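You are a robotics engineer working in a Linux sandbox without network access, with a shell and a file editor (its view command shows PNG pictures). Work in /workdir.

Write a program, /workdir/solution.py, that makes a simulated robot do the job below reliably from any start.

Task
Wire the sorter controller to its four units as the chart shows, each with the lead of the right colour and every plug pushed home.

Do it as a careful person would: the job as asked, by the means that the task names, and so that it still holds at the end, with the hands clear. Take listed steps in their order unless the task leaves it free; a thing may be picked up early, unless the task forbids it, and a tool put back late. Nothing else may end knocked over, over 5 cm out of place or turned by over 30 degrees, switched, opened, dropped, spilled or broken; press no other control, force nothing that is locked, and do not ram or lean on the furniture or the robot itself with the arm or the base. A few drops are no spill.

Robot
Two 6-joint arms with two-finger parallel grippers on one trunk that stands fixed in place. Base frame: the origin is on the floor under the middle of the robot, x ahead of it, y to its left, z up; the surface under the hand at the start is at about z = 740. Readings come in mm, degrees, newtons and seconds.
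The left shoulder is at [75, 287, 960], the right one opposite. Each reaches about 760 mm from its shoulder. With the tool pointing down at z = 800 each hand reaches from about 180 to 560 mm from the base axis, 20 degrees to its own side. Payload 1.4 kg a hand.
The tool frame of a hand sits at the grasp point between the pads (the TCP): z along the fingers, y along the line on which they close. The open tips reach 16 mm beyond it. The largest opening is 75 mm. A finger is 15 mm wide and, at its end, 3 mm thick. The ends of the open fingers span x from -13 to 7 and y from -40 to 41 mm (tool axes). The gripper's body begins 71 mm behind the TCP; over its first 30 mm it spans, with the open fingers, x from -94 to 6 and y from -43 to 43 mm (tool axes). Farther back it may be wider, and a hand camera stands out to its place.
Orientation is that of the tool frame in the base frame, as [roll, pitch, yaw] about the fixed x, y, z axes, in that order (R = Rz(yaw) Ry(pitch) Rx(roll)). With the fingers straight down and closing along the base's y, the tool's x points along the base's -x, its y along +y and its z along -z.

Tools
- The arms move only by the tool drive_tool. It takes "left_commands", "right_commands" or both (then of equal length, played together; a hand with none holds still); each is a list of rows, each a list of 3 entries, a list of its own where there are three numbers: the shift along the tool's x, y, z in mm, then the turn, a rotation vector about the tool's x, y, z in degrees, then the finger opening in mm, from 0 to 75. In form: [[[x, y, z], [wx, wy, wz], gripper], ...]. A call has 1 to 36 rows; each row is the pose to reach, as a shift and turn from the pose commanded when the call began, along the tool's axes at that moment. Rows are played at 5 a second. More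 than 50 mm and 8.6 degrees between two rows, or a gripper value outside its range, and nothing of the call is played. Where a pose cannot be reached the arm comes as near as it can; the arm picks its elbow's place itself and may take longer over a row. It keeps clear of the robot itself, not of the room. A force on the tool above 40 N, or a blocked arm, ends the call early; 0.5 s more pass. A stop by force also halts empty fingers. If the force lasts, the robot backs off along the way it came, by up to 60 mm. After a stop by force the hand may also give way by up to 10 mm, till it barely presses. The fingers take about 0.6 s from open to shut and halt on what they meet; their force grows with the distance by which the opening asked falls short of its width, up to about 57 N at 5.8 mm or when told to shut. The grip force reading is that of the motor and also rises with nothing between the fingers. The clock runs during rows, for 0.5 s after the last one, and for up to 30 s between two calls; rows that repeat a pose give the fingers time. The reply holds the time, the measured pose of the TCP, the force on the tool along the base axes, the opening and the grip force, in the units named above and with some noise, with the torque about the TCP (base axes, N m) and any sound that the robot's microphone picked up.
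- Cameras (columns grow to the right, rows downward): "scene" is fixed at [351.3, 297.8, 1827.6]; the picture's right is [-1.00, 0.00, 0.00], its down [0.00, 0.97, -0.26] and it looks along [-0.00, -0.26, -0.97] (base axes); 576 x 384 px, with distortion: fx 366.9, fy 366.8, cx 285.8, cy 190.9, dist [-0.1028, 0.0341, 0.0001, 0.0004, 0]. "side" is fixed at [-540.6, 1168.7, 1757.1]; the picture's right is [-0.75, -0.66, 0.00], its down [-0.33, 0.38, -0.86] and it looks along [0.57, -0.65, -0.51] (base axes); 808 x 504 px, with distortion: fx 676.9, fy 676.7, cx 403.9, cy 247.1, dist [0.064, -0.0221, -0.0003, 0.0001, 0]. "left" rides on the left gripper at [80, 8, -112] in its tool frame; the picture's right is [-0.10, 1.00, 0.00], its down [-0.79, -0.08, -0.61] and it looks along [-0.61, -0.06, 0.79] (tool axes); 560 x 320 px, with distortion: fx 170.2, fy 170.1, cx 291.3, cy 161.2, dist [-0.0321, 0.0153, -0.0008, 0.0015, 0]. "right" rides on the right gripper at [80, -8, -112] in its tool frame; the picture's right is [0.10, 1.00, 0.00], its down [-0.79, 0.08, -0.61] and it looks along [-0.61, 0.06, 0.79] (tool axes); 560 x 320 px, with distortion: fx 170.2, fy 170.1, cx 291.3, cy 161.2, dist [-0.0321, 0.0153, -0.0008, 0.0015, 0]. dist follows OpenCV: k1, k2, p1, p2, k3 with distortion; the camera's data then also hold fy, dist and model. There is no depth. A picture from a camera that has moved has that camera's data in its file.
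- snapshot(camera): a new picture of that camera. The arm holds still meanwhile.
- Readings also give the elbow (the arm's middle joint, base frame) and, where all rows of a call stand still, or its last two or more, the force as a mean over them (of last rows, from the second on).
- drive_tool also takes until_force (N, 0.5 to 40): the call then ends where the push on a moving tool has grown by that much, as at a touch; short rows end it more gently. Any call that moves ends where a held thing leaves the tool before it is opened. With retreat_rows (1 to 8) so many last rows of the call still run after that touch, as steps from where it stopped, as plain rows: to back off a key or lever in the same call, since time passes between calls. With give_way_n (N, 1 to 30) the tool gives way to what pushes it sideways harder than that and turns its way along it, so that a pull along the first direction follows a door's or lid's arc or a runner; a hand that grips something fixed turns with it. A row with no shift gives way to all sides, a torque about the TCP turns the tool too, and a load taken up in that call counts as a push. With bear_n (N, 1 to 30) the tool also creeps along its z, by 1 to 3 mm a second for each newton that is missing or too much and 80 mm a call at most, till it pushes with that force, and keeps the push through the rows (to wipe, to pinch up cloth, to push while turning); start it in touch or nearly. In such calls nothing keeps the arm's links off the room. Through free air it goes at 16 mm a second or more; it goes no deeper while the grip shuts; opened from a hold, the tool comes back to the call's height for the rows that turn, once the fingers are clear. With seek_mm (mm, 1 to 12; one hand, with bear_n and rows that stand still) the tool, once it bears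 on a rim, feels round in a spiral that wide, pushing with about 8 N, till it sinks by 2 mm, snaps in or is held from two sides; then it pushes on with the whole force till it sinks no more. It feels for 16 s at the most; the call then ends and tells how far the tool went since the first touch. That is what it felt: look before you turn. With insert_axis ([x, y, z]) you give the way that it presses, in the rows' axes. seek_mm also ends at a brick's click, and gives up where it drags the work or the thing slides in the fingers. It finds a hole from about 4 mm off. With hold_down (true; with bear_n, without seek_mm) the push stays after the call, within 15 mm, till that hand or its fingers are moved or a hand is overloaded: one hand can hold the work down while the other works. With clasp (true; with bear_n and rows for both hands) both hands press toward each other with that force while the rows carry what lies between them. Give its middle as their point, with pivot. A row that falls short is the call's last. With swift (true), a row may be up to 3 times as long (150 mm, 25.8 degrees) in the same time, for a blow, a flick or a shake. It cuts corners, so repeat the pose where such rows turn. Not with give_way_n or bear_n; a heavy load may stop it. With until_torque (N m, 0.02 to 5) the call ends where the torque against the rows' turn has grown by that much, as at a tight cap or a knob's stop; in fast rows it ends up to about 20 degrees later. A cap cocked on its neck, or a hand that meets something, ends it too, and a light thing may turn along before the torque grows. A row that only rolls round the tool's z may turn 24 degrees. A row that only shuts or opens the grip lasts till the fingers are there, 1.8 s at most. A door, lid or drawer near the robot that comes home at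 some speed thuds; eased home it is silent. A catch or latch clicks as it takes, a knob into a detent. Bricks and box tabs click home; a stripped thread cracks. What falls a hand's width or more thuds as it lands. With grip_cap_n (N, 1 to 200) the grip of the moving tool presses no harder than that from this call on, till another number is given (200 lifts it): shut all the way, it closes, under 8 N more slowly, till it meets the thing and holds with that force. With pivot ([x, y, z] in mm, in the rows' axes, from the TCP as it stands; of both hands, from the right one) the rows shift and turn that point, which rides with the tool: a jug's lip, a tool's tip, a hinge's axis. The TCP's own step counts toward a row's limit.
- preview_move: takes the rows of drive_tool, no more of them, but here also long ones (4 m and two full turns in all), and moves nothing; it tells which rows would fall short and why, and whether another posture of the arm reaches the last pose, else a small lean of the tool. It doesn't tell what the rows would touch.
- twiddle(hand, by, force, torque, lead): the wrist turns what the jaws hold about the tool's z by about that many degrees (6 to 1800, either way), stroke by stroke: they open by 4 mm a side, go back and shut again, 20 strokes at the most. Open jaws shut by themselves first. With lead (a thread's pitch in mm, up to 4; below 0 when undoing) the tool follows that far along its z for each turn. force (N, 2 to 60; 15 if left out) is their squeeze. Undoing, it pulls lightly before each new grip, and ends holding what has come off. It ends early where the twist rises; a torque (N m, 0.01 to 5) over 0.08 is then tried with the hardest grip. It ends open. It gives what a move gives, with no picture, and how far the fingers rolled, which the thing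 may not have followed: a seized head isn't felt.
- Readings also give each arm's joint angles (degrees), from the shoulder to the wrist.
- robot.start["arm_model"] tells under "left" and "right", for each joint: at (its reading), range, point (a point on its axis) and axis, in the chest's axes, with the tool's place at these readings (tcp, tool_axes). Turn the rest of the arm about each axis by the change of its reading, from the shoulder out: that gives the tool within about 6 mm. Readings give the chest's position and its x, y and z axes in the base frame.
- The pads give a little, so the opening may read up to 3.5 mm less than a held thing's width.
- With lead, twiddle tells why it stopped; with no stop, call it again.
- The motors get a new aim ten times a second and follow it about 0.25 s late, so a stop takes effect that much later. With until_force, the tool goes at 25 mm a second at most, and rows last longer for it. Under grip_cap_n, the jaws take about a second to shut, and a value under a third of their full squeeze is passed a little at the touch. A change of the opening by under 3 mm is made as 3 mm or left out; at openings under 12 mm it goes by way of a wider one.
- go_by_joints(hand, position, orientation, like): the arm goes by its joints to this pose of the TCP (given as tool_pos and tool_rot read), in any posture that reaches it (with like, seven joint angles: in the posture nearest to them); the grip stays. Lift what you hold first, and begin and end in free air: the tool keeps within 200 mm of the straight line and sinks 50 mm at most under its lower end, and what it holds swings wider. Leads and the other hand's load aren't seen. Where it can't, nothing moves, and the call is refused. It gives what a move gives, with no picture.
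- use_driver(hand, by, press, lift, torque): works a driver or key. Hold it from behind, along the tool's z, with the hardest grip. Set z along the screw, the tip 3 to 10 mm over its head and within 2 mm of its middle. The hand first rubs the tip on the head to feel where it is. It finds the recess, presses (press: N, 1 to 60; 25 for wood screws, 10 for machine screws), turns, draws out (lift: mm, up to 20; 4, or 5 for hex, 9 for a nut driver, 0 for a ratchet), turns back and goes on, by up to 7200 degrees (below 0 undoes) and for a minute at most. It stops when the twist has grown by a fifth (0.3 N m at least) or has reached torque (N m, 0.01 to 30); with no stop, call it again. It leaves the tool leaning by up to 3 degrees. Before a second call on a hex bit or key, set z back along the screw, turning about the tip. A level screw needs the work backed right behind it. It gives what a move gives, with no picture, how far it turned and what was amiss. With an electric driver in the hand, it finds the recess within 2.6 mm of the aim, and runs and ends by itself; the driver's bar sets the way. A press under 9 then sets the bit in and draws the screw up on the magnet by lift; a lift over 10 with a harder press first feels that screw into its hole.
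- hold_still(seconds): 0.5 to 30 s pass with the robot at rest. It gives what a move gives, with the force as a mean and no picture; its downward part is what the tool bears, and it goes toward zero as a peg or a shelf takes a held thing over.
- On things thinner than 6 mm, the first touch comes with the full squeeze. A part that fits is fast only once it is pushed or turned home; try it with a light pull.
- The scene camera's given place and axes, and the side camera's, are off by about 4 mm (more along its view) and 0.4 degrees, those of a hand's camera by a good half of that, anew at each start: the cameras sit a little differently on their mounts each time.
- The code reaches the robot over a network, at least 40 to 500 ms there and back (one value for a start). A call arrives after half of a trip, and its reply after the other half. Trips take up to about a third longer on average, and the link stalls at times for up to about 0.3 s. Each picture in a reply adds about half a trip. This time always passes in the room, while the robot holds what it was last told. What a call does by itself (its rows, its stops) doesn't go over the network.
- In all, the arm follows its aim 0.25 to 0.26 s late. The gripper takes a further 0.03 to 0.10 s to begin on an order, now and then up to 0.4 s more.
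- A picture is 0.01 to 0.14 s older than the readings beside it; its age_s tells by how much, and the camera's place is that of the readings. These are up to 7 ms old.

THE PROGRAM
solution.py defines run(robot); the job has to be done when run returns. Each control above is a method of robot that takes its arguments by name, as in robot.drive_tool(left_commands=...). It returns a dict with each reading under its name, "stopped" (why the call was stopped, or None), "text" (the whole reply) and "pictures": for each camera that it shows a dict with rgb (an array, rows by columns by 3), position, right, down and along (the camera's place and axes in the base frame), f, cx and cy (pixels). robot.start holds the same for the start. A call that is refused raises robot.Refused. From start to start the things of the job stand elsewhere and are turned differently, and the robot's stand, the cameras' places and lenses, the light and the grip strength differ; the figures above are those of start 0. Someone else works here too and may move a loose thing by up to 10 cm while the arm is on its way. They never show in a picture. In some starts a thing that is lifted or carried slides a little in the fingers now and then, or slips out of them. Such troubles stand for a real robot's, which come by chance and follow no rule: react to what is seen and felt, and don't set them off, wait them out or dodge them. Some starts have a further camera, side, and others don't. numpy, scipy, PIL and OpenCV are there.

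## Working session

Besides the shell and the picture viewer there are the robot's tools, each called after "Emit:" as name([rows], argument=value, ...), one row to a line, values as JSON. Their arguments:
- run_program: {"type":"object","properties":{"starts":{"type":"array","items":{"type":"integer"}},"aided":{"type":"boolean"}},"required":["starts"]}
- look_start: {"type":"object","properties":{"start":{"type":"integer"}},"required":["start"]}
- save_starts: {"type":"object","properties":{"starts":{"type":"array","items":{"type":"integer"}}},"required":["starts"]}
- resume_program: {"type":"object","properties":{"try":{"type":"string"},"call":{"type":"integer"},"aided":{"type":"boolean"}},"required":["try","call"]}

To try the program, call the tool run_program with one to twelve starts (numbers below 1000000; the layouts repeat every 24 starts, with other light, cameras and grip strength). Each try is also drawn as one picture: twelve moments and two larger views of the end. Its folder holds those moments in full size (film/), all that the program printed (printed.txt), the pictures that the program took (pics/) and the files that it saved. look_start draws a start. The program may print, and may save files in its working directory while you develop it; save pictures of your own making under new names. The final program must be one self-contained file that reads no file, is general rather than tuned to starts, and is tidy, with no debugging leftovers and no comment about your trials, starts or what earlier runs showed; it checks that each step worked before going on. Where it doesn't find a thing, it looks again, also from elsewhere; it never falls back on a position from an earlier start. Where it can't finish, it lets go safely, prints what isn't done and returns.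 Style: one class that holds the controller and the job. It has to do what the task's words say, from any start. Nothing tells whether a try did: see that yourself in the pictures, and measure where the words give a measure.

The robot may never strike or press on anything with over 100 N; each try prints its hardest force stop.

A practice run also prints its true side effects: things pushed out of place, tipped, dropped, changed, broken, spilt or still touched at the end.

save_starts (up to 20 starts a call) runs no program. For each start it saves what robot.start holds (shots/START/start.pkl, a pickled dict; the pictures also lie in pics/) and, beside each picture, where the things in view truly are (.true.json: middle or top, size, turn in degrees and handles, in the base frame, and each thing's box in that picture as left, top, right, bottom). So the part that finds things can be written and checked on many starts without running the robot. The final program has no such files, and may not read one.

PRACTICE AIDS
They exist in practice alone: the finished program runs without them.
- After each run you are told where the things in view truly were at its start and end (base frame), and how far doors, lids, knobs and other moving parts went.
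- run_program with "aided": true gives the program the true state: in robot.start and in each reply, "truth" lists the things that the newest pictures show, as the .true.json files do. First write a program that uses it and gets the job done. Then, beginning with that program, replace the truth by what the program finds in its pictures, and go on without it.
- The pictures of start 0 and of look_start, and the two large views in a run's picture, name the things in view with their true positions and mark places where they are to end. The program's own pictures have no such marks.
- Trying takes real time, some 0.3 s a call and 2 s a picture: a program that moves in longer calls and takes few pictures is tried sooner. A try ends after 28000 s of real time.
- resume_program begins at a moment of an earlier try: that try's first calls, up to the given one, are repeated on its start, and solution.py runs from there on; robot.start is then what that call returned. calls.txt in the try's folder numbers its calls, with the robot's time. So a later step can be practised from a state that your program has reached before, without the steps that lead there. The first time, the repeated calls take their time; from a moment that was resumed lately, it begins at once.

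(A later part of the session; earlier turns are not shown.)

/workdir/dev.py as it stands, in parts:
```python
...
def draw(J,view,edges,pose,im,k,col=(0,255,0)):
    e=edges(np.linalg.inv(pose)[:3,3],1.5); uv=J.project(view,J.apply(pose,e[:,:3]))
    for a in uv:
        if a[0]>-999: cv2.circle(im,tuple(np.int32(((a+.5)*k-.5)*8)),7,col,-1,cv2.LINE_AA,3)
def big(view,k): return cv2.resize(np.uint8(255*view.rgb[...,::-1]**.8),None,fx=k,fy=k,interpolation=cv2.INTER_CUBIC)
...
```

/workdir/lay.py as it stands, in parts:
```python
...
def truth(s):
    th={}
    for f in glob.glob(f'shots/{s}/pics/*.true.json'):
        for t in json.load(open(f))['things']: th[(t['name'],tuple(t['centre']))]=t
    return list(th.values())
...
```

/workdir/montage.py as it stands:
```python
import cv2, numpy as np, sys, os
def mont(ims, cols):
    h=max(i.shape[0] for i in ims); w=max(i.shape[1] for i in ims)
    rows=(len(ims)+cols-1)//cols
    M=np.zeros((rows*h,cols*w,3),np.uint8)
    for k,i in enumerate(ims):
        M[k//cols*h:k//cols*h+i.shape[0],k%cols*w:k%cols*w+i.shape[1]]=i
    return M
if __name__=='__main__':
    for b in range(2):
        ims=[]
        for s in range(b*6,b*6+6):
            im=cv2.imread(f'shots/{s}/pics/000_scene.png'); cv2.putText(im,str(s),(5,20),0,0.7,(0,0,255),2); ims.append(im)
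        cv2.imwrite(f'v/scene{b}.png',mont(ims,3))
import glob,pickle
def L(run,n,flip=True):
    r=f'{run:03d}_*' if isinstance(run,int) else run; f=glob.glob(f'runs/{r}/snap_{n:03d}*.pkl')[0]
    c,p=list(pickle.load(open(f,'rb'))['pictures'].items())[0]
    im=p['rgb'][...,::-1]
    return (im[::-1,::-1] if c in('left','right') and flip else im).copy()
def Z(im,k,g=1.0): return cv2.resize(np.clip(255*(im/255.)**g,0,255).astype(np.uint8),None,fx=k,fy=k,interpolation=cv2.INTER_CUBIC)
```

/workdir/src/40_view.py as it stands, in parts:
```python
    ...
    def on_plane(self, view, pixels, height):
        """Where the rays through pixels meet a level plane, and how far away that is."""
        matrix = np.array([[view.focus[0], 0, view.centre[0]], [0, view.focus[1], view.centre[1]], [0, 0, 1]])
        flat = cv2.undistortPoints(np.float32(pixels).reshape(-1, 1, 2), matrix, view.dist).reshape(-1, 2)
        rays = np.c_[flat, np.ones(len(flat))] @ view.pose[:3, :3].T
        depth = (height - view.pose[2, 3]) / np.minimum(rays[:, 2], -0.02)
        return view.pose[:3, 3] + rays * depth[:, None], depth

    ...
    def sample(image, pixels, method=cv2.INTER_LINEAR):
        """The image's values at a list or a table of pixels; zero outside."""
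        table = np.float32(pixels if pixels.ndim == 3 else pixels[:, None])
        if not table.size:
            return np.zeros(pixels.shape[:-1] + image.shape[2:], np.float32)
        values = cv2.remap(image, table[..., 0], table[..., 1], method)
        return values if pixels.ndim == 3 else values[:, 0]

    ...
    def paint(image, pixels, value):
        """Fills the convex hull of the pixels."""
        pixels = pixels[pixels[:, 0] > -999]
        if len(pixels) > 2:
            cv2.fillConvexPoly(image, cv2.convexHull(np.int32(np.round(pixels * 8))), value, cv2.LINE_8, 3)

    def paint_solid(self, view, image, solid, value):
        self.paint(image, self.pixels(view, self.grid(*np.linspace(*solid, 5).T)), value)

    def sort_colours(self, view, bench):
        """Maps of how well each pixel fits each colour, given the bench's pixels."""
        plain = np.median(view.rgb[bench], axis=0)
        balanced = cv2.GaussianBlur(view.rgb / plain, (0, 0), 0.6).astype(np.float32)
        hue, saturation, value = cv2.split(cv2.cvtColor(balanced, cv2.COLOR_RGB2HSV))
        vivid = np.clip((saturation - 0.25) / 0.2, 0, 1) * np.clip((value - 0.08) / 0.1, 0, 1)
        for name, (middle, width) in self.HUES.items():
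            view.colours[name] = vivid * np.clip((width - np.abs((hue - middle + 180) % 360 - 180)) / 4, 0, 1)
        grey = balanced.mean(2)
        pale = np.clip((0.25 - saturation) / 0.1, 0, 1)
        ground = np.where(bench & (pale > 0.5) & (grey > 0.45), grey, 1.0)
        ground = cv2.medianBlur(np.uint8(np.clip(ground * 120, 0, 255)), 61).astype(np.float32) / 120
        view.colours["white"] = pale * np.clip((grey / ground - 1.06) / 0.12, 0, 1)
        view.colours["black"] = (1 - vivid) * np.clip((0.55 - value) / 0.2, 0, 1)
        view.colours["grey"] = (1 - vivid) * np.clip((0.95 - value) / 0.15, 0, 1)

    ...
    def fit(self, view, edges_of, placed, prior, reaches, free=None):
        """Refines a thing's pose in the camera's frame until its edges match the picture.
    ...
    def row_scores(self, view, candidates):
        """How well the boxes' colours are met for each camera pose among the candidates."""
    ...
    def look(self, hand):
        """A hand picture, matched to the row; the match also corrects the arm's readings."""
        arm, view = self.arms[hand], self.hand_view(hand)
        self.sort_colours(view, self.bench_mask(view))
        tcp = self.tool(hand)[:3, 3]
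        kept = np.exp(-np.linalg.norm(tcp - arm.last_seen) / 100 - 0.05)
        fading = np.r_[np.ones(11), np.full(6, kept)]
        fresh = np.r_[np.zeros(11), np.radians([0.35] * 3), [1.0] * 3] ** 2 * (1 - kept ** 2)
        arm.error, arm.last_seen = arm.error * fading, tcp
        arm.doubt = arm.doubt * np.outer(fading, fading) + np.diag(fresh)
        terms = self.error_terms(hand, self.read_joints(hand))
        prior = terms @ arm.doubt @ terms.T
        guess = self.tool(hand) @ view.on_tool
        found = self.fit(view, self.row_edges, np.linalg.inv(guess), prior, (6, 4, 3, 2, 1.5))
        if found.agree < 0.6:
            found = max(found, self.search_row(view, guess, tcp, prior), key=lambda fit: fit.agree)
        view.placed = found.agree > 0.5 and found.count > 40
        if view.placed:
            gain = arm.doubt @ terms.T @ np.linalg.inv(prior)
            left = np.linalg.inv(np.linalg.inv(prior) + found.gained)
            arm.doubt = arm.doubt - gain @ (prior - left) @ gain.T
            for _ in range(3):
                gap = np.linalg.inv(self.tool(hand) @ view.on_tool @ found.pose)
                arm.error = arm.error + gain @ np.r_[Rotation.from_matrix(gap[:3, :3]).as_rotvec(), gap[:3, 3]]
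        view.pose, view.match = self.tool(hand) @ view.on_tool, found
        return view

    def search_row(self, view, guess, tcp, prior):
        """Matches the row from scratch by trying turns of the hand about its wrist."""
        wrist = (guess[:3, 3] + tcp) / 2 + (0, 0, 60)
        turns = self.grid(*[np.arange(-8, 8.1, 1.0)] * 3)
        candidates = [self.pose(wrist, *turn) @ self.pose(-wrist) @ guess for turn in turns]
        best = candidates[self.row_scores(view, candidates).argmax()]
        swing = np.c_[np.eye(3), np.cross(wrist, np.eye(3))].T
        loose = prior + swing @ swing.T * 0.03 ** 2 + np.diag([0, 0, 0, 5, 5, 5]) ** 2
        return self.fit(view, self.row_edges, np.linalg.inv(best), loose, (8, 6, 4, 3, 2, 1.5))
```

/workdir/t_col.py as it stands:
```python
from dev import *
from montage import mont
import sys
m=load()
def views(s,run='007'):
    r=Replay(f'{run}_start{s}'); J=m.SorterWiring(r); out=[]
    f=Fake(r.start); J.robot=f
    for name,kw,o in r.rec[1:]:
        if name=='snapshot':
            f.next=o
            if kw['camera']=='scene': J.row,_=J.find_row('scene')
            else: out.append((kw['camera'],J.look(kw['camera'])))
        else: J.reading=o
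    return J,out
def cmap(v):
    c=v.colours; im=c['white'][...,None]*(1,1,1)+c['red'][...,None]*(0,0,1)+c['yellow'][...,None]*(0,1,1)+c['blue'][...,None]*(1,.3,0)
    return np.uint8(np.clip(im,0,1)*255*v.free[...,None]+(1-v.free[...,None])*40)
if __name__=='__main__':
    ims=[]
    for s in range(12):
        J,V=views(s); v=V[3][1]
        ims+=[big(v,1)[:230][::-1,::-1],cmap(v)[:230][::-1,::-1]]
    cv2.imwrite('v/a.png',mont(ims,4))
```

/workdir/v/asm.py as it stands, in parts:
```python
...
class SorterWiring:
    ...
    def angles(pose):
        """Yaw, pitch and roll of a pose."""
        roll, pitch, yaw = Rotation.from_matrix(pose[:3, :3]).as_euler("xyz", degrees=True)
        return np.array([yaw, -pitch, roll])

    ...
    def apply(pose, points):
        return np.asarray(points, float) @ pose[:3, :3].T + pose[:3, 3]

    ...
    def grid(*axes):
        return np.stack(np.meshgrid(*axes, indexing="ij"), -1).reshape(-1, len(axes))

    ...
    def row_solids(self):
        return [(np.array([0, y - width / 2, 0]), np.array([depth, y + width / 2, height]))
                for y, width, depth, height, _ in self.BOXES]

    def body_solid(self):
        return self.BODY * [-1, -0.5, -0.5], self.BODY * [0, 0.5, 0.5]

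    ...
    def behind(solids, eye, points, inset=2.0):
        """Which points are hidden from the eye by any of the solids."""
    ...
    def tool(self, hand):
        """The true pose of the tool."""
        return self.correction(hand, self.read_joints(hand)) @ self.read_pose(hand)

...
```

```bash
cd /workdir && python3 - <<'E'
import re
p='src/40_view.py'; s=open(p).read()
old=s[s.index('        if found.agree < 0.6:\n'):s.index('        if view.placed:')]
s=s.replace(old,'''        if found.agree < 0.8:
            found = self.search_row(view, guess, tcp, prior, found)
        view.placed = found.agree > 0.66 and found.count > 40
''')
old=s[s.index('    def search_row('):]
s=s.replace(old,'''    def search_row(self, view, guess, tcp, prior, best):
        """Looks for a better match of the row by trying turns of the hand about its wrist."""
        wrist = (guess[:3, 3] + tcp) / 2 + (0, 0, 60)
        turns = self.grid(*[np.arange(-8, 8.1, 1.0)] * 3)
        turns = Rotation.from_rotvec(turns, degrees=True).as_matrix()
        candidates = np.tile(guess, (len(turns), 1, 1))
        candidates[:, :3] = turns @ (self.pose(-wrist) @ guess)[:3]
        candidates[:, :3, 3] += wrist
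        swing = np.c_[np.eye(3), np.cross(wrist, np.eye(3))].T
        loose = prior + swing @ swing.T * 0.03 ** 2 + np.diag([0, 0, 0, 5, 5, 5]) ** 2
        for index in np.argsort(-self.row_scores(view, candidates))[:24:2]:
            found = self.fit(view, self.row_edges, np.linalg.inv(candidates[index]), loose, (8, 6, 4, 3, 2, 1.5))
            if found.agree > best.agree + 0.04:
                best = found
            if best.agree > 0.86:
                break
        return best

''')
old=s[s.index('        grey = balanced.mean(2)'):s.index('        view.colours["black"]')]
s=s.replace(old,'''        view.brightness, view.pale = balanced.mean(2), np.clip((0.25 - saturation) / 0.1, 0, 1)
''')
s=s.replace('''        view.pose, view.match = self.tool(hand) @ view.on_tool, found
''','''        view.pose, view.match = self.tool(hand) @ view.on_tool, found
        self.mark_white(view)
''')
open(p,'w').write(s)
E
cat > src/50_plugs.py <<'E'
    # ------------------------------------------------------------------ finding plugs

    def mark_white(self, view):
        """Adds the map of white: what is pale and brighter than the bench around it."""
        view.boxes = np.zeros(view.free.shape, np.uint8)
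        for number, solid in enumerate(self.row_solids(), 1):
            self.paint_solid(view, view.boxes, solid, number)
        view.boxes = cv2.dilate(view.boxes, np.ones((3, 3)))
        plain = view.free * (view.boxes == 0) * (view.pale > 0.5) * (view.brightness > 0.5)
        corner, cell, size = np.array([-330.0, -690.0]), 3.0, (150, 460)
        cells = corner + cell * self.grid(*map(np.arange, size))
        cells = self.pixels(view, np.c_[cells, np.full(len(cells), 7.0)]).reshape(*size, 2)
        shade, known = self.sample(view.brightness, cells), self.sample(np.float32(plain), cells) > 0.99
        spread = [cv2.GaussianBlur(np.float32(layer), (0, 0), 8) + 1e-4 for layer in (shade * known, known)]
        shade = np.uint8(np.clip(np.where(known, shade, spread[0] / spread[1]) * 130, 0, 255))
        shade = np.float32(cv2.medianBlur(shade, 21)) / 130
        rows, columns = np.indices(view.free.shape)
        places, view.depth = self.on_plane(view, np.stack([columns, rows], -1), 7.0)
        view.places, view.depth = places.reshape(*rows.shape, 3), view.depth.reshape(rows.shape)
        ground = self.sample(shade, ((view.places[..., :2] - corner) / cell)[..., ::-1])
        ground = np.where(ground > 0.5, ground, 1.0)
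        view.colours["white"] = np.float32(view.pale * np.clip((view.brightness / ground - 1.05) / 0.1, 0, 1))

    def evidence(self, view, colour, place):
        """1 where the picture shows a plug's colour, -1 where not, 0 where it cannot tell."""
        match = view.colours[colour]
        signs = (2 * match - 1) * view.unblocked
        same = [number for number, box in enumerate(self.BOXES, 1) if box[4] == colour]
        signs[np.isin(view.boxes, same)] = 0
        if place[0] > 0:
            signs[(view.boxes > 0) & (match < 0.5)] = 0
        return np.float32(signs)

    def plug_template(self, view, colour, pose):
        """Weights for the evidence around a plug in that pose, and their upper left pixel."""
        def outline(points):
            return self.pixels(view, self.apply(pose, points))

        def taper(*rings):
            return outline([(x, r * np.cos(a), r * np.sin(a)) for x, r in rings for a in np.arange(8) * np.pi / 4])

        low, high = self.body_solid()
        body = self.grid(*zip(low, high))
        around = outline(self.grid(*zip(low - (12, 4, 3), high + (7, 4, 3))))
        if around.min() < -999:
            return None, None
        corner = np.floor(around.min(0)) - 2
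        layers = np.zeros(np.int32(around.max(0) - corner + 4)[::-1], np.uint8)
        parts = [(around, 1), (taper((-28, 4.5), (-48, 5.5)), 0), (taper((-28, 4.2), (-42, 2.8)), 2)]
        if colour == "white":
            parts += [(outline(body), 0), (outline(body[body[:, 2] > 0]), 2)]
        else:
            parts += [(outline(body), 2)]
        for pixels, layer in parts:
            self.paint(layers, pixels - corner, layer)
        inside, outside = layers == 2, layers == 1
        return np.float32(inside / max(1, inside.sum()) - outside / max(1, outside.sum())), corner

    def match_plug(self, view, signs, colour, middle, yaw, pitch):
        """Score and pose of the best place near the middle for a plug with these angles."""
        lean = np.radians(pitch)
        height = 14 * abs(np.sin(lean)) + 7 * np.cos(lean)
        centre = self.on_plane(view, self.pixels(view, middle[None]), height)[0][0]
        pose = self.pose(centre, yaw, pitch) @ self.pose((14, 0, 0))
        template, corner = self.plug_template(view, colour, pose)
        if template is None or template.size > 90000:
            return -2.0, pose
        play = int(2 + 8 * view.focus[0] / np.linalg.norm(centre - view.pose[:3, 3]))
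        window = np.indices(np.array(template.shape) + 2 * play)[::-1].transpose(1, 2, 0) + corner - play
        scores = cv2.matchTemplate(self.sample(signs, window, cv2.INTER_NEAREST), template, cv2.TM_CCORR)
        _, score, _, shift = cv2.minMaxLoc(scores)
        pose[:3, 3] += self.on_plane(view, self.pixels(view, centre[None]) + shift - play, height)[0][0] - centre
        return score, pose

    def find_plugs(self, view, colour, near=None, within=60.0):
        """The plugs of a colour that lie on the bench in a picture, the likeliest first."""
        mask = (view.colours[colour] > 0.5) & (view.unblocked > 0)
        if colour in ("white", "blue"):
            mask &= view.boxes == 0
        thickness = cv2.distanceTransform(np.uint8(mask), cv2.DIST_L2, 5) * view.depth / view.focus[0]
        x, y = view.places[..., 0], view.places[..., 1]
        thickness[(x < -270) | (x > 125) | (np.abs(y) > 560) | (view.depth > 520) | (thickness > 16)] = 0
        if near is not None:
            thickness[np.hypot(x - near[0], y - near[1]) > within] = 0
        plugs = []
        while thickness.max() > (3.0 if colour == "white" else 4.2) and len(plugs) < 10:
            middle = view.places[np.unravel_index(thickness.argmax(), thickness.shape)]
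            thickness[np.hypot(x - middle[0], y - middle[1]) < 16] = 0
            plugs.append(self.measure_plug(view, colour, middle))
        found = []
        for plug in sorted(plugs, key=lambda plug: -plug.score):
            if plug.score > 1.0 and all(self.apart(plug, other) > 24 for other in found):
                found.append(plug)
        return found

    def measure_plug(self, view, colour, middle):
        """Fits a plug lying on the bench to a patch of its colour."""
        signs = self.evidence(view, colour, middle)
        score, pose = max((self.match_plug(view, signs, colour, middle, yaw, 0) for yaw in range(-180, 180, 15)),
                          key=lambda match: match[0])
        for turns, pitches in (((-8, -4, 0, 4, 8), (0,)), ((-4, 0, 4), (0, 10, 20))):
            if score > 0.7:
                middle, yaw = self.apply(pose, (-14, 0, 0)), self.angles(pose)[0]
                matches = [(*self.match_plug(view, signs, colour, middle, yaw + turn, pitch), pitch)
                           for turn in turns for pitch in pitches]
                score, pose, _ = max(matches, key=lambda match: match[0] - 0.004 * match[2])
        return SimpleNamespace(colour=colour, pose=pose, score=score,
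                               range=np.linalg.norm(pose[:3, 3] - view.pose[:3, 3]))

    def apart(self, plug, other):
        return np.linalg.norm(self.apply(plug.pose, (-14, 0, 0)) - self.apply(other.pose, (-14, 0, 0)))

E
cat > t_plug.py <<'E'
from t_col import *
import time, lay
tot=0
for s in range(12):
    J,V=views(s); T=[t for t in lay.truth(s) if 'plug' in t['name']]
    off=None; lines=[]; t0=time.time(); D=[]
    for k,(h,v) in enumerate(V):
        for c in J.CHART:
            for p in J.find_plugs(v,c):
                cen=J.apply(J.row@p.pose,((J.PIN[c]-28)/2,0,0))
                tt=min([t for t in T if t['name'].startswith(c)],key=lambda t:np.linalg.norm(cen-t['centre']))
                D.append((k,c,p,cen-tt['centre'],(J.angles(p.pose)[0]-tt['yaw']-90+180)%360-180,T.index(tt)))
    off=np.median([d[3] for d in D],0); good=[d for d in D if np.linalg.norm(d[3]-off)<14]; bad=[d for d in D if np.linalg.norm(d[3]-off)>=14]
    print('start',s,[round(v.match.agree,2) for _,v in V],'off',off,'t',round(time.time()-t0,1),'rms',np.std([d[3] for d in good],0),'yaw',round(np.median(np.abs([d[4] for d in good])),1))
    print('   best',[(T[i]['name'][0],max([round(d[2].score,2) for d in good if d[5]==i]+[0])) for i in range(len(T))])
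    print('   wrong yaw',[(d[0],d[1][0],round(d[2].score,2),int(d[4]),int(d[2].range)) for d in good if abs(d[4])>12])
    print('   false',[(d[0],d[1][0],round(d[2].score,2),np.int32(d[2].pose[:2,3]).tolist()) for d in bad])
E
python3 t_plug.py
```

```text
start 0 [np.float64(0.94), np.float64(0.94), np.float64(0.91), np.float64(0.98), np.float64(0.98), np.float64(0.94)] off [ 7.95 -7.19  0.  ] t 4.1 rms [3.63 2.5  0.9 ] yaw 4.0
   best [('y', 1.76), ('y', 1.78), ('r', 1.61), ('r', 1.62), ('w', 1.53), ('w', 1.68), ('b', 1.11), ('b', 1.58)]
   wrong yaw [(3, 'w', 1.68, 175, 391), (4, 'r', 1.31, -125, 595)]
   false [(0, 'w', 1.73, [-52, -23]), (0, 'y', 1.16, [3, 528]), (1, 'w', 1.72, [-51, -31]), (1, 'w', 1.09, [25, -402]), (1, 'y', 1.11, [27, 550]), (1, 'b', 1.47, [-48, -388]), (1, 'b', 1.02, [17, -531]), (2, 'w', 1.58, [-41, -14]), (2, 'y', 1.07, [17, 520]), (3, 'w', 1.52, [-48, -44]), (3, 'b', 1.2, [3, -553]), (3, 'b', 1.08, [79, -587]), (4, 'w', 1.75, [30, -407]), (4, 'w', 1.2, [39, -139]), (4, 'b', 1.3, [-10, -533]), (5, 'w', 1.6, [-46, -49]), (5, 'w', 1.08, [24, -427]), (5, 'b', 1.28, [-15, -537]), (5, 'b', 1.04, [72, -559])]
start 1 [np.float64(0.95), np.float64(0.95), np.float64(0.9), np.float64(0.96), np.float64(0.96), np.float64(0.96)] off [ 4.74 10.75  0.  ] t 4.0 rms [3.45 2.31 1.42] yaw 4.0
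   best [('y', 1.74), ('y', 1.76), ('r', 1.58), ('r', 1.67), ('w', 1.59), ('w', 0), ('b', 1.63), ('b', 0)]
   wrong yaw [(0, 'y', 1.02, 135, 359), (2, 'y', 1.42, 177, 212), (4, 'r', 1.37, 26, 636)]
   false [(0, 'w', 1.72, [-47, -25]), (0, 'y', 1.13, [6, 528]), (0, 'y', 1.04, [173, 543]), (1, 'w', 1.02, [28, -409]), (1, 'y', 1.13, [28, 549]), (1, 'y', 1.04, [145, 527]), (2, 'w', 1.17, [-42, -20]), (2, 'y', 1.07, [16, 511]), (3, 'w', 1.7, [27, -414]), (3, 'w', 1.17, [52, -237]), (3, 'b', 1.23, [-10, -543]), (3, 'b', 1.05, [77, -586]), (4, 'w', 1.71, [28, -411]), (4, 'w', 1.06, [46, -137]), (4, 'b', 1.23, [2, -552]), (5, 'w', 1.57, [-42, -51]), (5, 'w', 1.49, [23, -422]), (5, 'w', 1.12, [-70, -106]), (5, 'b', 1.45, [74, -357]), (5, 'b', 1.2, [-6, -548]), (5, 'b', 1.14, [54, -575]), (5, 'b', 1.04, [71, -556])]
start 2 [np.float64(0.92), np.float64(0.95), np.float64(0.88), np.float64(0.98), np.float64(0.96), np.float64(0.96)] off [ 4.49 -4.31  0.  ] t 4.1 rms [1.24 1.56 1.09] yaw 3.0
   best [('y', 1.82), ('y', 1.89), ('r', 1.73), ('r', 1.69), ('w', 1.53), ('w', 1.78), ('b', 1.61), ('b', 1.69)]
   wrong yaw []
   false [(0, 'w', 1.72, [-150, -10]), (0, 'w', 1.01, [52, 229]), (0, 'y', 1.16, [2, 525]), (0, 'y', 1.06, [149, 522]), (1, 'w', 1.77, [-149, -16]), (1, 'y', 1.21, [3, 520]), (1, 'b', 1.2, [28, -557]), (2, 'y', 1.05, [17, 519]), (3, 'w', 1.04, [40, -236]), (3, 'y', 1.3, [-149, 41]), (3, 'b', 1.18, [-4, -547]), (4, 'b', 1.25, [0, -550]), (5, 'b', 1.25, [-8, -525]), (5, 'b', 1.08, [62, -580]), (5, 'b', 1.04, [74, -560])]
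start 3 [np.float64(0.98), np.float64(0.97), np.float64(0.96), np.float64(0.95), np.float64(0.96), np.float64(0.94)] off [ 5.24  1.03 -0.  ] t 4.2 rms [3.42 2.67 2.18] yaw 4.0
   best [('y', 1.77), ('y', 1.75), ('r', 1.7), ('r', 1.7), ('w', 1.71), ('w', 1.72), ('b', 1.62), ('b', 1.71)]
   wrong yaw [(0, 'w', 1.01, 115, 379), (1, 'w', 1.5, -23, 281), (3, 'r', 1.47, 13, 501), (4, 'w', 1.72, 139, 341), (4, 'w', 1.71, -168, 234)]
   false [(0, 'y', 1.06, [148, 524]), (0, 'y', 1.05, [28, 545]), (1, 'y', 1.41, [-152, 403]), (1, 'y', 1.2, [2, 519]), (1, 'b', 1.18, [10, -523]), (2, 'y', 1.18, [160, 523]), (2, 'y', 1.06, [21, 507]), (3, 'b', 1.21, [0, -553]), (4, 'b', 1.24, [2, -553]), (5, 'b', 1.22, [-161, -303]), (5, 'b', 1.17, [-3, -552]), (5, 'b', 1.05, [73, -558])]
start 4 [np.float64(0.89), np.float64(0.85), np.float64(0.86), np.float64(0.95), np.float64(0.97), np.float64(0.98)] off [-10.24  17.01   0.  ] t 4.6 rms [2.15 2.62 0.76] yaw 6.0
   best [('y', 1.79), ('y', 1.8), ('r', 1.72), ('r', 1.72), ('w', 1.75), ('w', 1.6), ('b', 1.63), ('b', 1.58)]
   wrong yaw [(1, 'b', 1.38, -28, 653), (3, 'w', 1.6, 167, 263), (4, 'y', 1.58, 16, 654)]
   false [(0, 'w', 1.72, [-126, -19]), (0, 'y', 1.17, [8, 534]), (1, 'w', 1.09, [45, 120]), (1, 'y', 1.12, [22, 546]), (1, 'y', 1.01, [141, 524]), (2, 'y', 1.18, [163, 526]), (2, 'y', 1.04, [12, 539]), (3, 'w', 1.73, [-127, -42]), (3, 'y', 1.37, [-2, 386]), (3, 'b', 1.21, [0, -551]), (3, 'b', 1.03, [77, -575]), (4, 'b', 1.28, [-7, -539]), (5, 'b', 1.22, [-8, -543]), (5, 'b', 1.17, [52, -570]), (5, 'b', 1.09, [73, -556])]
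start 5 [np.float64(0.89), np.float64(0.89), np.float64(0.9), np.float64(0.96), np.float64(0.96), np.float64(0.96)] off [-1.64  9.42 -0.  ] t 4.2 rms [3.85 2.56 1.39] yaw 7.0
   best [('y', 1.58), ('y', 1.74), ('r', 1.67), ('r', 1.72), ('w', 1.52), ('w', 1.45), ('b', 0), ('b', 1.47)]
   wrong yaw [(0, 'r', 1.66, -14, 412), (1, 'b', 1.37, -22, 678), (4, 'r', 1.59, -167, 389), (5, 'w', 1.1, -177, 210)]
   false [(0, 'w', 1.53, [-159, 5]), (0, 'y', 1.11, [9, 536]), (1, 'w', 1.03, [38, 137]), (1, 'y', 1.1, [21, 545]), (1, 'b', 1.22, [29, -559]), (2, 'y', 1.16, [162, 526]), (2, 'y', 1.04, [21, 512]), (3, 'b', 1.4, [-17, -533]), (3, 'b', 1.02, [87, -602]), (4, 'w', 1.75, [-153, -379]), (4, 'b', 1.24, [0, -551]), (5, 'b', 1.28, [-9, -525]), (5, 'b', 1.14, [65, -578])]
start 6 [np.float64(0.94), np.float64(0.96), np.float64(0.94), np.float64(0.97), np.float64(0.97), np.float64(0.95)] off [ 8.49 -7.86 -0.  ] t 4.4 rms [2.42 2.11 0.34] yaw 5.0
   best [('y', 1.81), ('y', 1.74), ('r', 1.68), ('r', 1.66), ('w', 1.57), ('w', 1.39), ('b', 1.62), ('b', 1.62)]
   wrong yaw []
   false [(0, 'w', 1.1, [53, 232]), (0, 'y', 1.09, [26, 547]), (0, 'y', 1.05, [145, 524]), (1, 'y', 1.12, [22, 545]), (2, 'y', 1.12, [163, 526]), (2, 'y', 1.03, [24, 508]), (3, 'w', 1.55, [-146, -421]), (3, 'b', 1.24, [-8, -545]), (4, 'w', 1.7, [-145, -410]), (4, 'b', 1.24, [2, -553]), (5, 'b', 1.21, [-10, -545]), (5, 'b', 1.11, [64, -577]), (5, 'b', 1.08, [66, -553])]
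start 7 [np.float64(0.87), np.float64(0.86), np.float64(0.86), np.float64(0.96), np.float64(0.93), np.float64(0.94)] off [ 6.37 -4.59  0.  ] t 4.4 rms [2.96 2.15 0.  ] yaw 5.0
   best [('y', 1.8), ('y', 1.8), ('r', 1.75), ('r', 1.65), ('w', 1.72), ('w', 1.13), ('b', 1.64), ('b', 1.48)]
   wrong yaw [(4, 'b', 1.45, -20, 455), (5, 'w', 1.13, 171, 217)]
   false [(0, 'w', 1.75, [-91, -5]), (0, 'y', 1.09, [25, 547]), (0, 'b', 1.51, [-79, -95]), (1, 'y', 1.18, [6, 525]), (1, 'b', 1.15, [16, -529]), (1, 'b', 1.05, [16, -408]), (2, 'y', 1.09, [165, 528]), (2, 'y', 1.02, [13, 538]), (3, 'w', 1.72, [-159, -399]), (3, 'w', 1.71, [-93, -29]), (3, 'b', 1.18, [1, -554]), (3, 'b', 1.0, [68, -574]), (4, 'w', 1.63, [-159, -390]), (4, 'b', 1.26, [0, -551]), (5, 'b', 1.16, [-4, -551]), (5, 'b', 1.1, [68, -557]), (5, 'b', 1.1, [63, -579])]
start 8 [np.float64(0.97), np.float64(0.96), np.float64(0.91), np.float64(0.96), np.float64(0.96), np.float64(0.97)] off [ 4.95 -5.99 -0.  ] t 4.5 rms [2.85 3.1  0.58] yaw 5.0
   best [('y', 1.81), ('y', 1.76), ('r', 1.47), ('r', 1.68), ('w', 1.62), ('w', 1.64), ('b', 1.6), ('b', 1.63)]
   wrong yaw [(1, 'w', 1.64, 128, 622), (1, 'r', 1.3, 17, 480)]
   false [(0, 'w', 1.64, [-50, -16]), (0, 'y', 1.12, [10, 534]), (0, 'b', 1.58, [-69, 32]), (1, 'y', 1.18, [5, 525]), (1, 'b', 1.01, [16, -530]), (2, 'w', 1.45, [-47, -11]), (2, 'y', 1.06, [16, 520]), (3, 'b', 1.21, [-1, -552]), (3, 'b', 1.08, [72, -578]), (4, 'w', 1.56, [-56, -411]), (4, 'b', 1.24, [0, -550]), (5, 'w', 1.61, [-46, -43]), (5, 'b', 1.15, [-5, -550]), (5, 'b', 1.13, [57, -574]), (5, 'b', 1.06, [75, -559])]
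start 9 [np.float64(0.96), np.float64(0.97), np.float64(0.94), np.float64(0.9), np.float64(0.9), np.float64(0.94)] off [7.52 0.19 0.  ] t 4.3 rms [2.97 2.79 1.34] yaw 3.0
   best [('y', 1.85), ('y', 1.9), ('r', 1.71), ('r', 1.74), ('w', 1.59), ('w', 1.52), ('b', 1.68), ('b', 1.69)]
   wrong yaw [(1, 'w', 1.58, 179, 324), (3, 'y', 1.0, -96, 372)]
   false [(0, 'w', 1.67, [-75, -3]), (0, 'y', 1.06, [28, 545]), (0, 'b', 1.3, [-178, 8]), (1, 'w', 1.67, [-42, -384]), (1, 'y', 1.2, [4, 524]), (1, 'b', 1.25, [9, -525]), (2, 'y', 1.06, [17, 508]), (3, 'w', 1.82, [-74, -23]), (3, 'w', 1.71, [-44, -399]), (3, 'b', 1.33, [-189, -23]), (3, 'b', 1.19, [-1, -553]), (4, 'b', 1.23, [0, -550]), (5, 'b', 1.26, [-14, -538]), (5, 'b', 1.09, [47, -581])]
start 10 [np.float64(0.93), np.float64(0.9), np.float64(0.89), np.float64(0.93), np.float64(0.94), np.float64(0.93)] off [-4.05  5.1   0.  ] t 4.2 rms [1.59 2.87 0.74] yaw 3.0
   best [('y', 1.81), ('y', 1.78), ('r', 1.69), ('r', 1.64), ('w', 1.61), ('w', 1.42), ('b', 1.58), ('b', 1.62)]
   wrong yaw [(5, 'w', 1.28, -118, 495)]
   false [(0, 'w', 1.74, [-59, 7]), (0, 'y', 1.08, [152, 528]), (0, 'y', 1.08, [25, 546]), (1, 'y', 1.13, [20, 543]), (1, 'y', 1.03, [147, 531]), (1, 'b', 1.16, [29, -560]), (2, 'w', 1.68, [-51, 13]), (2, 'y', 1.1, [164, 526]), (2, 'y', 1.02, [13, 538]), (3, 'w', 1.63, [-55, -12]), (3, 'w', 1.62, [13, -382]), (3, 'b', 1.22, [3, -554]), (3, 'b', 1.03, [87, -595]), (4, 'w', 1.72, [12, -377]), (4, 'w', 1.72, [-58, -7]), (4, 'b', 1.21, [3, -554]), (5, 'b', 1.18, [-5, -550]), (5, 'b', 1.11, [47, -580])]
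start 11 [np.float64(0.87), np.float64(0.85), np.float64(0.85), np.float64(0.96), np.float64(0.95), np.float64(0.97)] off [-9.09  9.83  0.  ] t 4.8 rms [2.04 2.56 1.15] yaw 4.0
   best [('y', 1.48), ('y', 1.77), ('r', 1.66), ('r', 1.65), ('w', 1.79), ('w', 1.7), ('b', 1.69), ('b', 1.7)]
   wrong yaw [(2, 'r', 1.32, 117, 411)]
   false [(0, 'w', 1.71, [-115, -41]), (0, 'y', 1.12, [158, 531]), (0, 'y', 1.07, [26, 547]), (1, 'y', 1.16, [6, 524]), (1, 'b', 1.19, [26, -549]), (2, 'y', 1.16, [163, 527]), (2, 'y', 1.05, [17, 523]), (3, 'w', 1.74, [-105, -414]), (3, 'b', 1.21, [0, -551]), (3, 'b', 1.11, [81, -586]), (4, 'b', 1.24, [2, -552]), (5, 'w', 1.68, [-106, -424]), (5, 'b', 1.29, [-14, -538]), (5, 'b', 1.19, [53, -571]), (5, 'b', 1.05, [74, -558])]
```

```bash
cd /workdir && python3 - <<'E'
p='src/50_plugs.py'; s=open(p).read()
old=s[s.index('        x, y = view.places[..., 0]'):s.index('        if near is not None')]
s=s.replace(old,'''        x, y = view.places[..., 0], view.places[..., 1]
        bulky = cv2.distanceTransform(np.uint8(thickness < 14), cv2.DIST_L2, 5) * view.depth / view.focus[0] < 30
        thickness[(x < -270) | (x > 125) | (np.abs(y) > 505) | (view.depth > 480) | bulky] = 0
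''')
old=s[s.index('        score, pose = max((self.match_plug'):s.index('        for turns, pitches')]
s=s.replace(old,'''        matches = [self.match_plug(view, signs, colour, middle, yaw, 0) for yaw in range(-180, 180, 15)]
        score, pose = max(matches, key=lambda match: match[0] + 0.4 * self.tail(view, colour, match[1]))
''')
s=s.replace('''    def measure_plug(''','''    def tail(self, view, colour, pose):
        """How much more of a lead shows behind a plug in that pose than before it."""
        back, aside = self.grid(np.arange(20, 50, 3.0), np.linspace(-1, 1, 15)).T
        shares = []
        for way in (-1, 1):
            points = np.c_[way * back - 14, aside * (2 + 0.012 * (back - 20) ** 2), 0.1 * (20 - back)]
            seen = self.sample(view.colours[colour], self.pixels(view, self.apply(pose, points)))
            shares.append(seen.reshape(-1, 15).max(1).mean())
        return shares[0] - shares[1]

    def measure_plug(''')
s=s.replace('''        return SimpleNamespace(colour=colour, pose=pose, score=score,''','''        return SimpleNamespace(colour=colour, pose=pose, score=score + 0.3 * self.tail(view, colour, pose),''')
s=s.replace('plug.score > 1.0','plug.score > 1.25')
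open(p,'w').write(s)
E
cat > t_plug.py <<'E'
from t_col import *
import time, lay
for s in range(12):
    J,V=views(s); T=[t for t in lay.truth(s) if 'plug' in t['name']]
    off=None; lines=[]; t0=time.time(); D=[]
    for k,(h,v) in enumerate(V):
        for c in J.CHART:
            for p in J.find_plugs(v,c):
                cen=J.apply(J.row@p.pose,((J.PIN[c]-28)/2,0,0))
                tt=min([t for t in T if t['name'].startswith(c)],key=lambda t:np.linalg.norm(cen-t['centre']))
                D.append((k,c,p,cen-tt['centre'],(J.angles(p.pose)[0]-tt['yaw']-90+180)%360-180,T.index(tt)))
    off=np.median([d[3] for d in D],0); good=[d for d in D if np.linalg.norm(d[3]-off)<16]; bad=[d for d in D if np.linalg.norm(d[3]-off)>=16]
    print(s,'best',*[T[i]['name'][0]+'%.1f'%max([round(d[2].score,2) for d in good if d[5]==i]+[0]) for i in range(len(T))],
     '| yaw',*['%d%s%.1f:%d'%(d[0],d[1][0],d[2].score,d[4]) for d in good if abs(d[4])>14],'| false',*['%d%s%.1f(%d,%d)'%(d[0],d[1][0],d[2].score,*d[2].pose[:2,3]) for d in bad])
E
python3 t_plug.py
```

```text
0 best y2.0 y2.0 r1.9 r1.9 w1.9 w2.0 b1.3 b1.8 | yaw 0w1.9:150 1w1.9:164 1b1.5:154 2w1.7:71 3w2.0:153 4w2.0:149 5w1.9:-150 | false 4w1.4(39,-139) 4r1.4(-35,365)
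1 best y2.1 y2.1 r1.8 r1.9 w1.9 w1.4 b1.9 b1.5 | yaw 2y1.4:177 5w1.7:-156 | false 0w2.0(-47,-25) 1w1.5(34,-400) 3w2.0(27,-415) 3w1.4(52,-237) 4w1.9(28,-411) 4w1.4(46,-137) 5w1.3(-70,-106)
2 best y2.1 y2.2 r2.0 r2.0 w1.9 w1.9 b1.8 b2.0 | yaw | false 0w1.3(52,229) 1w1.3(33,138) 3w1.3(40,-236)
3 best y2.0 y2.0 r2.0 r2.0 w1.8 w2.0 b1.8 b2.0 | yaw 1w1.6:-23 4w2.0:139 | false
4 best y2.0 y2.0 r2.0 r2.0 w2.0 w1.8 b1.9 b1.8 | yaw 2y1.4:132 3w1.8:167 | false 1w1.4(45,120) 1b1.6(-28,-361) 3y1.4(-9,384) 4w1.3(44,-136)
5 best y1.8 y2.0 r1.9 r1.9 w1.8 w1.9 b0.0 b1.7 | yaw 4w1.9:152 | false 0w1.7(-157,10) 1w1.3(38,137) 1b1.5(8,-404)
6 best y2.1 y2.0 r2.0 r1.9 w1.8 w1.7 b1.8 b1.9 | yaw | false 0w1.4(53,232) 5w1.4(-144,-424)
7 best y2.1 y2.0 r2.0 r2.0 w1.9 w2.0 b1.9 b1.7 | yaw 3r1.5:-160 | false 0w2.0(-91,-5) 1b1.4(0,-376) 3w1.9(-96,-29) 4w1.7(-159,-390)
8 best y2.0 y2.0 r1.6 r1.9 w1.9 w1.7 b1.9 b1.9 | yaw 1w1.7:128 | false 0w1.9(-50,-16) 2w1.9(-45,-9) 5w1.9(-46,-43)
9 best y2.1 y2.2 r2.0 r2.0 w2.1 w1.8 b2.0 b2.0 | yaw 0w1.8:156 3w2.1:-158 | false 1w1.7(-42,-384)
10 best y2.1 y2.0 r2.0 r1.9 w2.0 w2.0 b1.8 b1.9 | yaw 2w2.0:129 4w2.0:151 5w1.6:-118 | false 0w2.0(-58,9)
11 best y1.6 y2.0 r1.9 r1.9 w2.1 w2.0 b2.0 b2.0 | yaw 2r1.5:118 3w1.8:-147 | false 0w2.0(-115,-41)
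```

```bash
cd /workdir && cat > t_w.py <<'E'
from t_col import *
ims=[]
for s,k in((0,0),(0,3),(0,4),(9,3),(7,3),(1,3),(3,4),(10,4)):
    J,V=views(s); v=V[k][1]
    for p in J.find_plugs(v,'white')[:2]:
        K=5; im=big(v,K); im2=cv2.resize(cmap(v),None,fx=K,fy=K)
        for i in (im,im2):
            draw(J,v,J.plug_edges,np.linalg.inv(v.pose)@p.pose,i,K)
            a=J.pixels(v,J.apply(p.pose,[(0,0,0),(12,0,0)])); cv2.line(i,*[tuple(np.int32((b+.5)*K)) for b in a],(0,0,255))
        c=np.int32(a[0]*K); c=np.clip(c,[150,110],[560*K-150,320*K-110])
        ims+=[i[c[1]-110:c[1]+110,c[0]-150:c[0]+150][::-1,::-1] for i in (im,im2)]
cv2.imwrite('v/a.png',mont(ims,6))
E
python3 t_w.py
```

```text
(no output)
```

View /workdir/v/a.png

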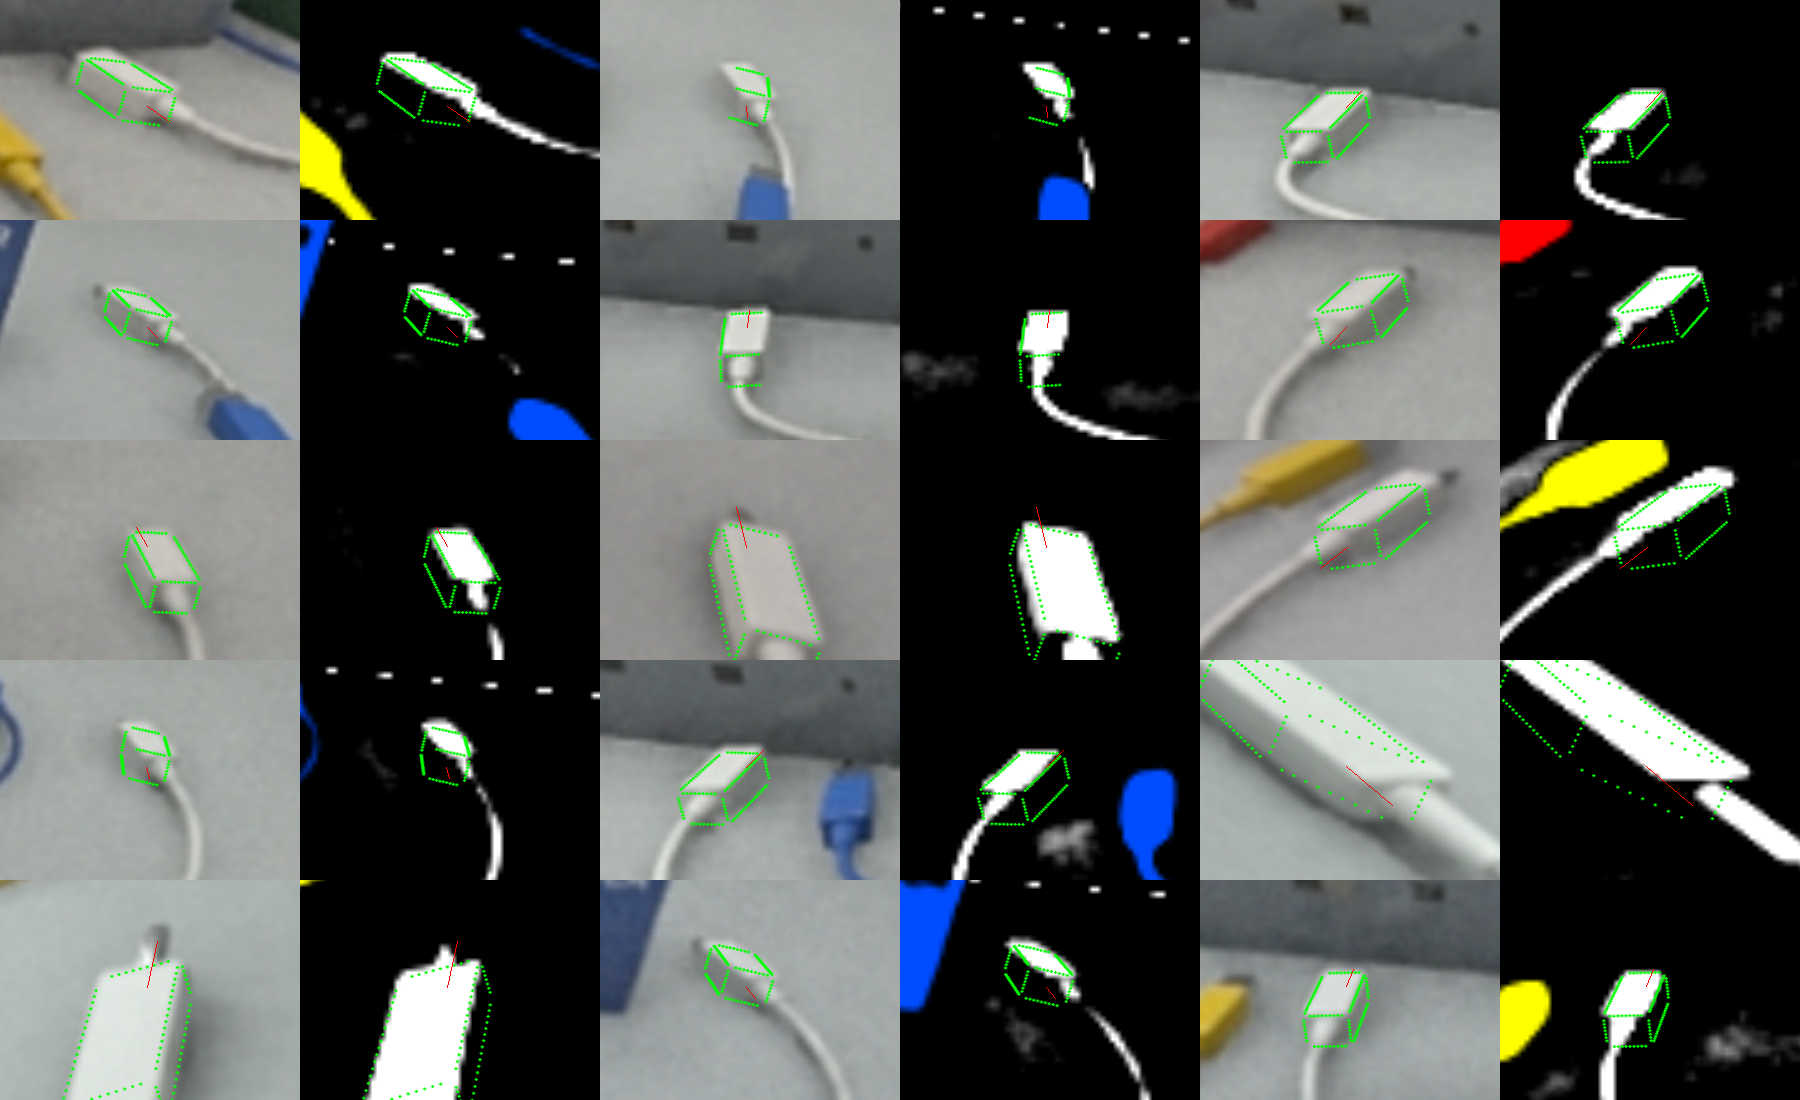

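```bash
cd /workdir && python3 - <<'E'
p='src/50_plugs.py'; s=open(p).read()
old=s[s.index('        back, aside = self.grid('):s.index('    def measure_plug')]
s=s.replace(old,'''        back, aside = self.grid(np.arange(18, 62, 3.0), np.linspace(-1, 1, 21)).T
        eye, shares = self.apply(np.linalg.inv(pose), view.pose[:3, 3]), []
        for way in (-1, 1):
            points = np.c_[way * back - 14, aside * (2 + 0.012 * (back - 18) ** 2), 0.08 * (18 - back)]
            open_to_view = ~self.behind([self.body_solid()], eye, points, -3.0)
            seen = self.sample(view.colours[colour], self.pixels(view, self.apply(pose, points))) * open_to_view
            shares.append(seen.reshape(-1, 21).max(1).sum() / max(4, open_to_view[10::21].sum()))
        return min(shares[0], 1.0) - min(shares[1], 1.0)

''')
s=s.replace('''        ground = self.sample(shade, ((view.places[..., :2] - corner) / cell)[..., ::-1])
        ground = np.where(ground > 0.5, ground, 1.0)
''','''        ground = self.sample(shade, np.clip((view.places[..., :2] - corner) / cell, 0, np.subtract(size, 1))[..., ::-1])
''')
s=s.replace("key=lambda match: match[0] + 0.4 * self.tail(view, colour, match[1]))","key=lambda match: match[0] + 0.4 * self.tail(view, colour, match[1])\n                          + 0.08 * match[1][0, 0])")
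open(p,'w').write(s)
E
python3 t_plug.py
```

```text
0 best y2.1 y2.1 r1.9 r1.9 w1.7 w1.7 b1.4 b1.9 | yaw 1b1.5:-19 4w1.7:149 | false 0w1.7(-49,-24) 0w1.3(48,235) 4w1.4(56,-139)
1 best y2.0 y2.0 r1.9 r2.0 w1.9 w1.5 b1.9 b1.6 | yaw 4w1.4:-19 | false 3w1.3(52,-237) 4w1.4(46,-137)
2 best y2.0 y2.2 r2.0 r2.0 w1.9 w1.9 b1.9 b2.0 | yaw | false 0w1.3(52,229)
3 best y2.0 y2.0 r2.0 r2.0 w1.8 w1.8 b1.9 b1.9 | yaw 1w1.6:-23 4w1.7:139 | false
4 best y2.1 y2.1 r2.0 r1.9 w2.0 w1.5 b1.9 b1.9 | yaw 3w1.5:167 3y1.3:57 4y1.8:16 | false 1w1.4(45,120) 1b1.4(-9,-399) 4w1.3(44,-136)
5 best y1.9 y2.0 r2.0 r2.0 w1.8 w1.8 b0.0 b1.8 | yaw 1b1.4:-81 4w1.7:152 | false 1w1.3(38,137)
6 best y2.1 y2.1 r2.0 r1.9 w1.9 w1.8 b1.9 b1.9 | yaw | false 0w1.4(53,232)
7 best y2.1 y2.1 r2.0 r2.0 w2.0 w1.9 b1.9 b1.8 | yaw 4y1.6:24 4b1.7:-20 | false 1b1.3(13,-409)
8 best y2.0 y2.1 r1.8 r2.0 w1.9 w1.8 b1.9 b1.9 | yaw | false 5w1.6(-47,-42)
9 best y2.1 y2.1 r2.0 r2.0 w1.9 w1.8 b1.9 b2.0 | yaw | false 1w1.7(-42,-385)
10 best y2.1 y2.1 r2.0 r1.9 w1.9 w1.7 b1.9 b1.9 | yaw 2w1.7:46 | false 0w1.7(-58,9)
11 best y1.7 y2.1 r1.9 r2.0 w2.1 w2.0 b2.0 b2.0 | yaw | false
```

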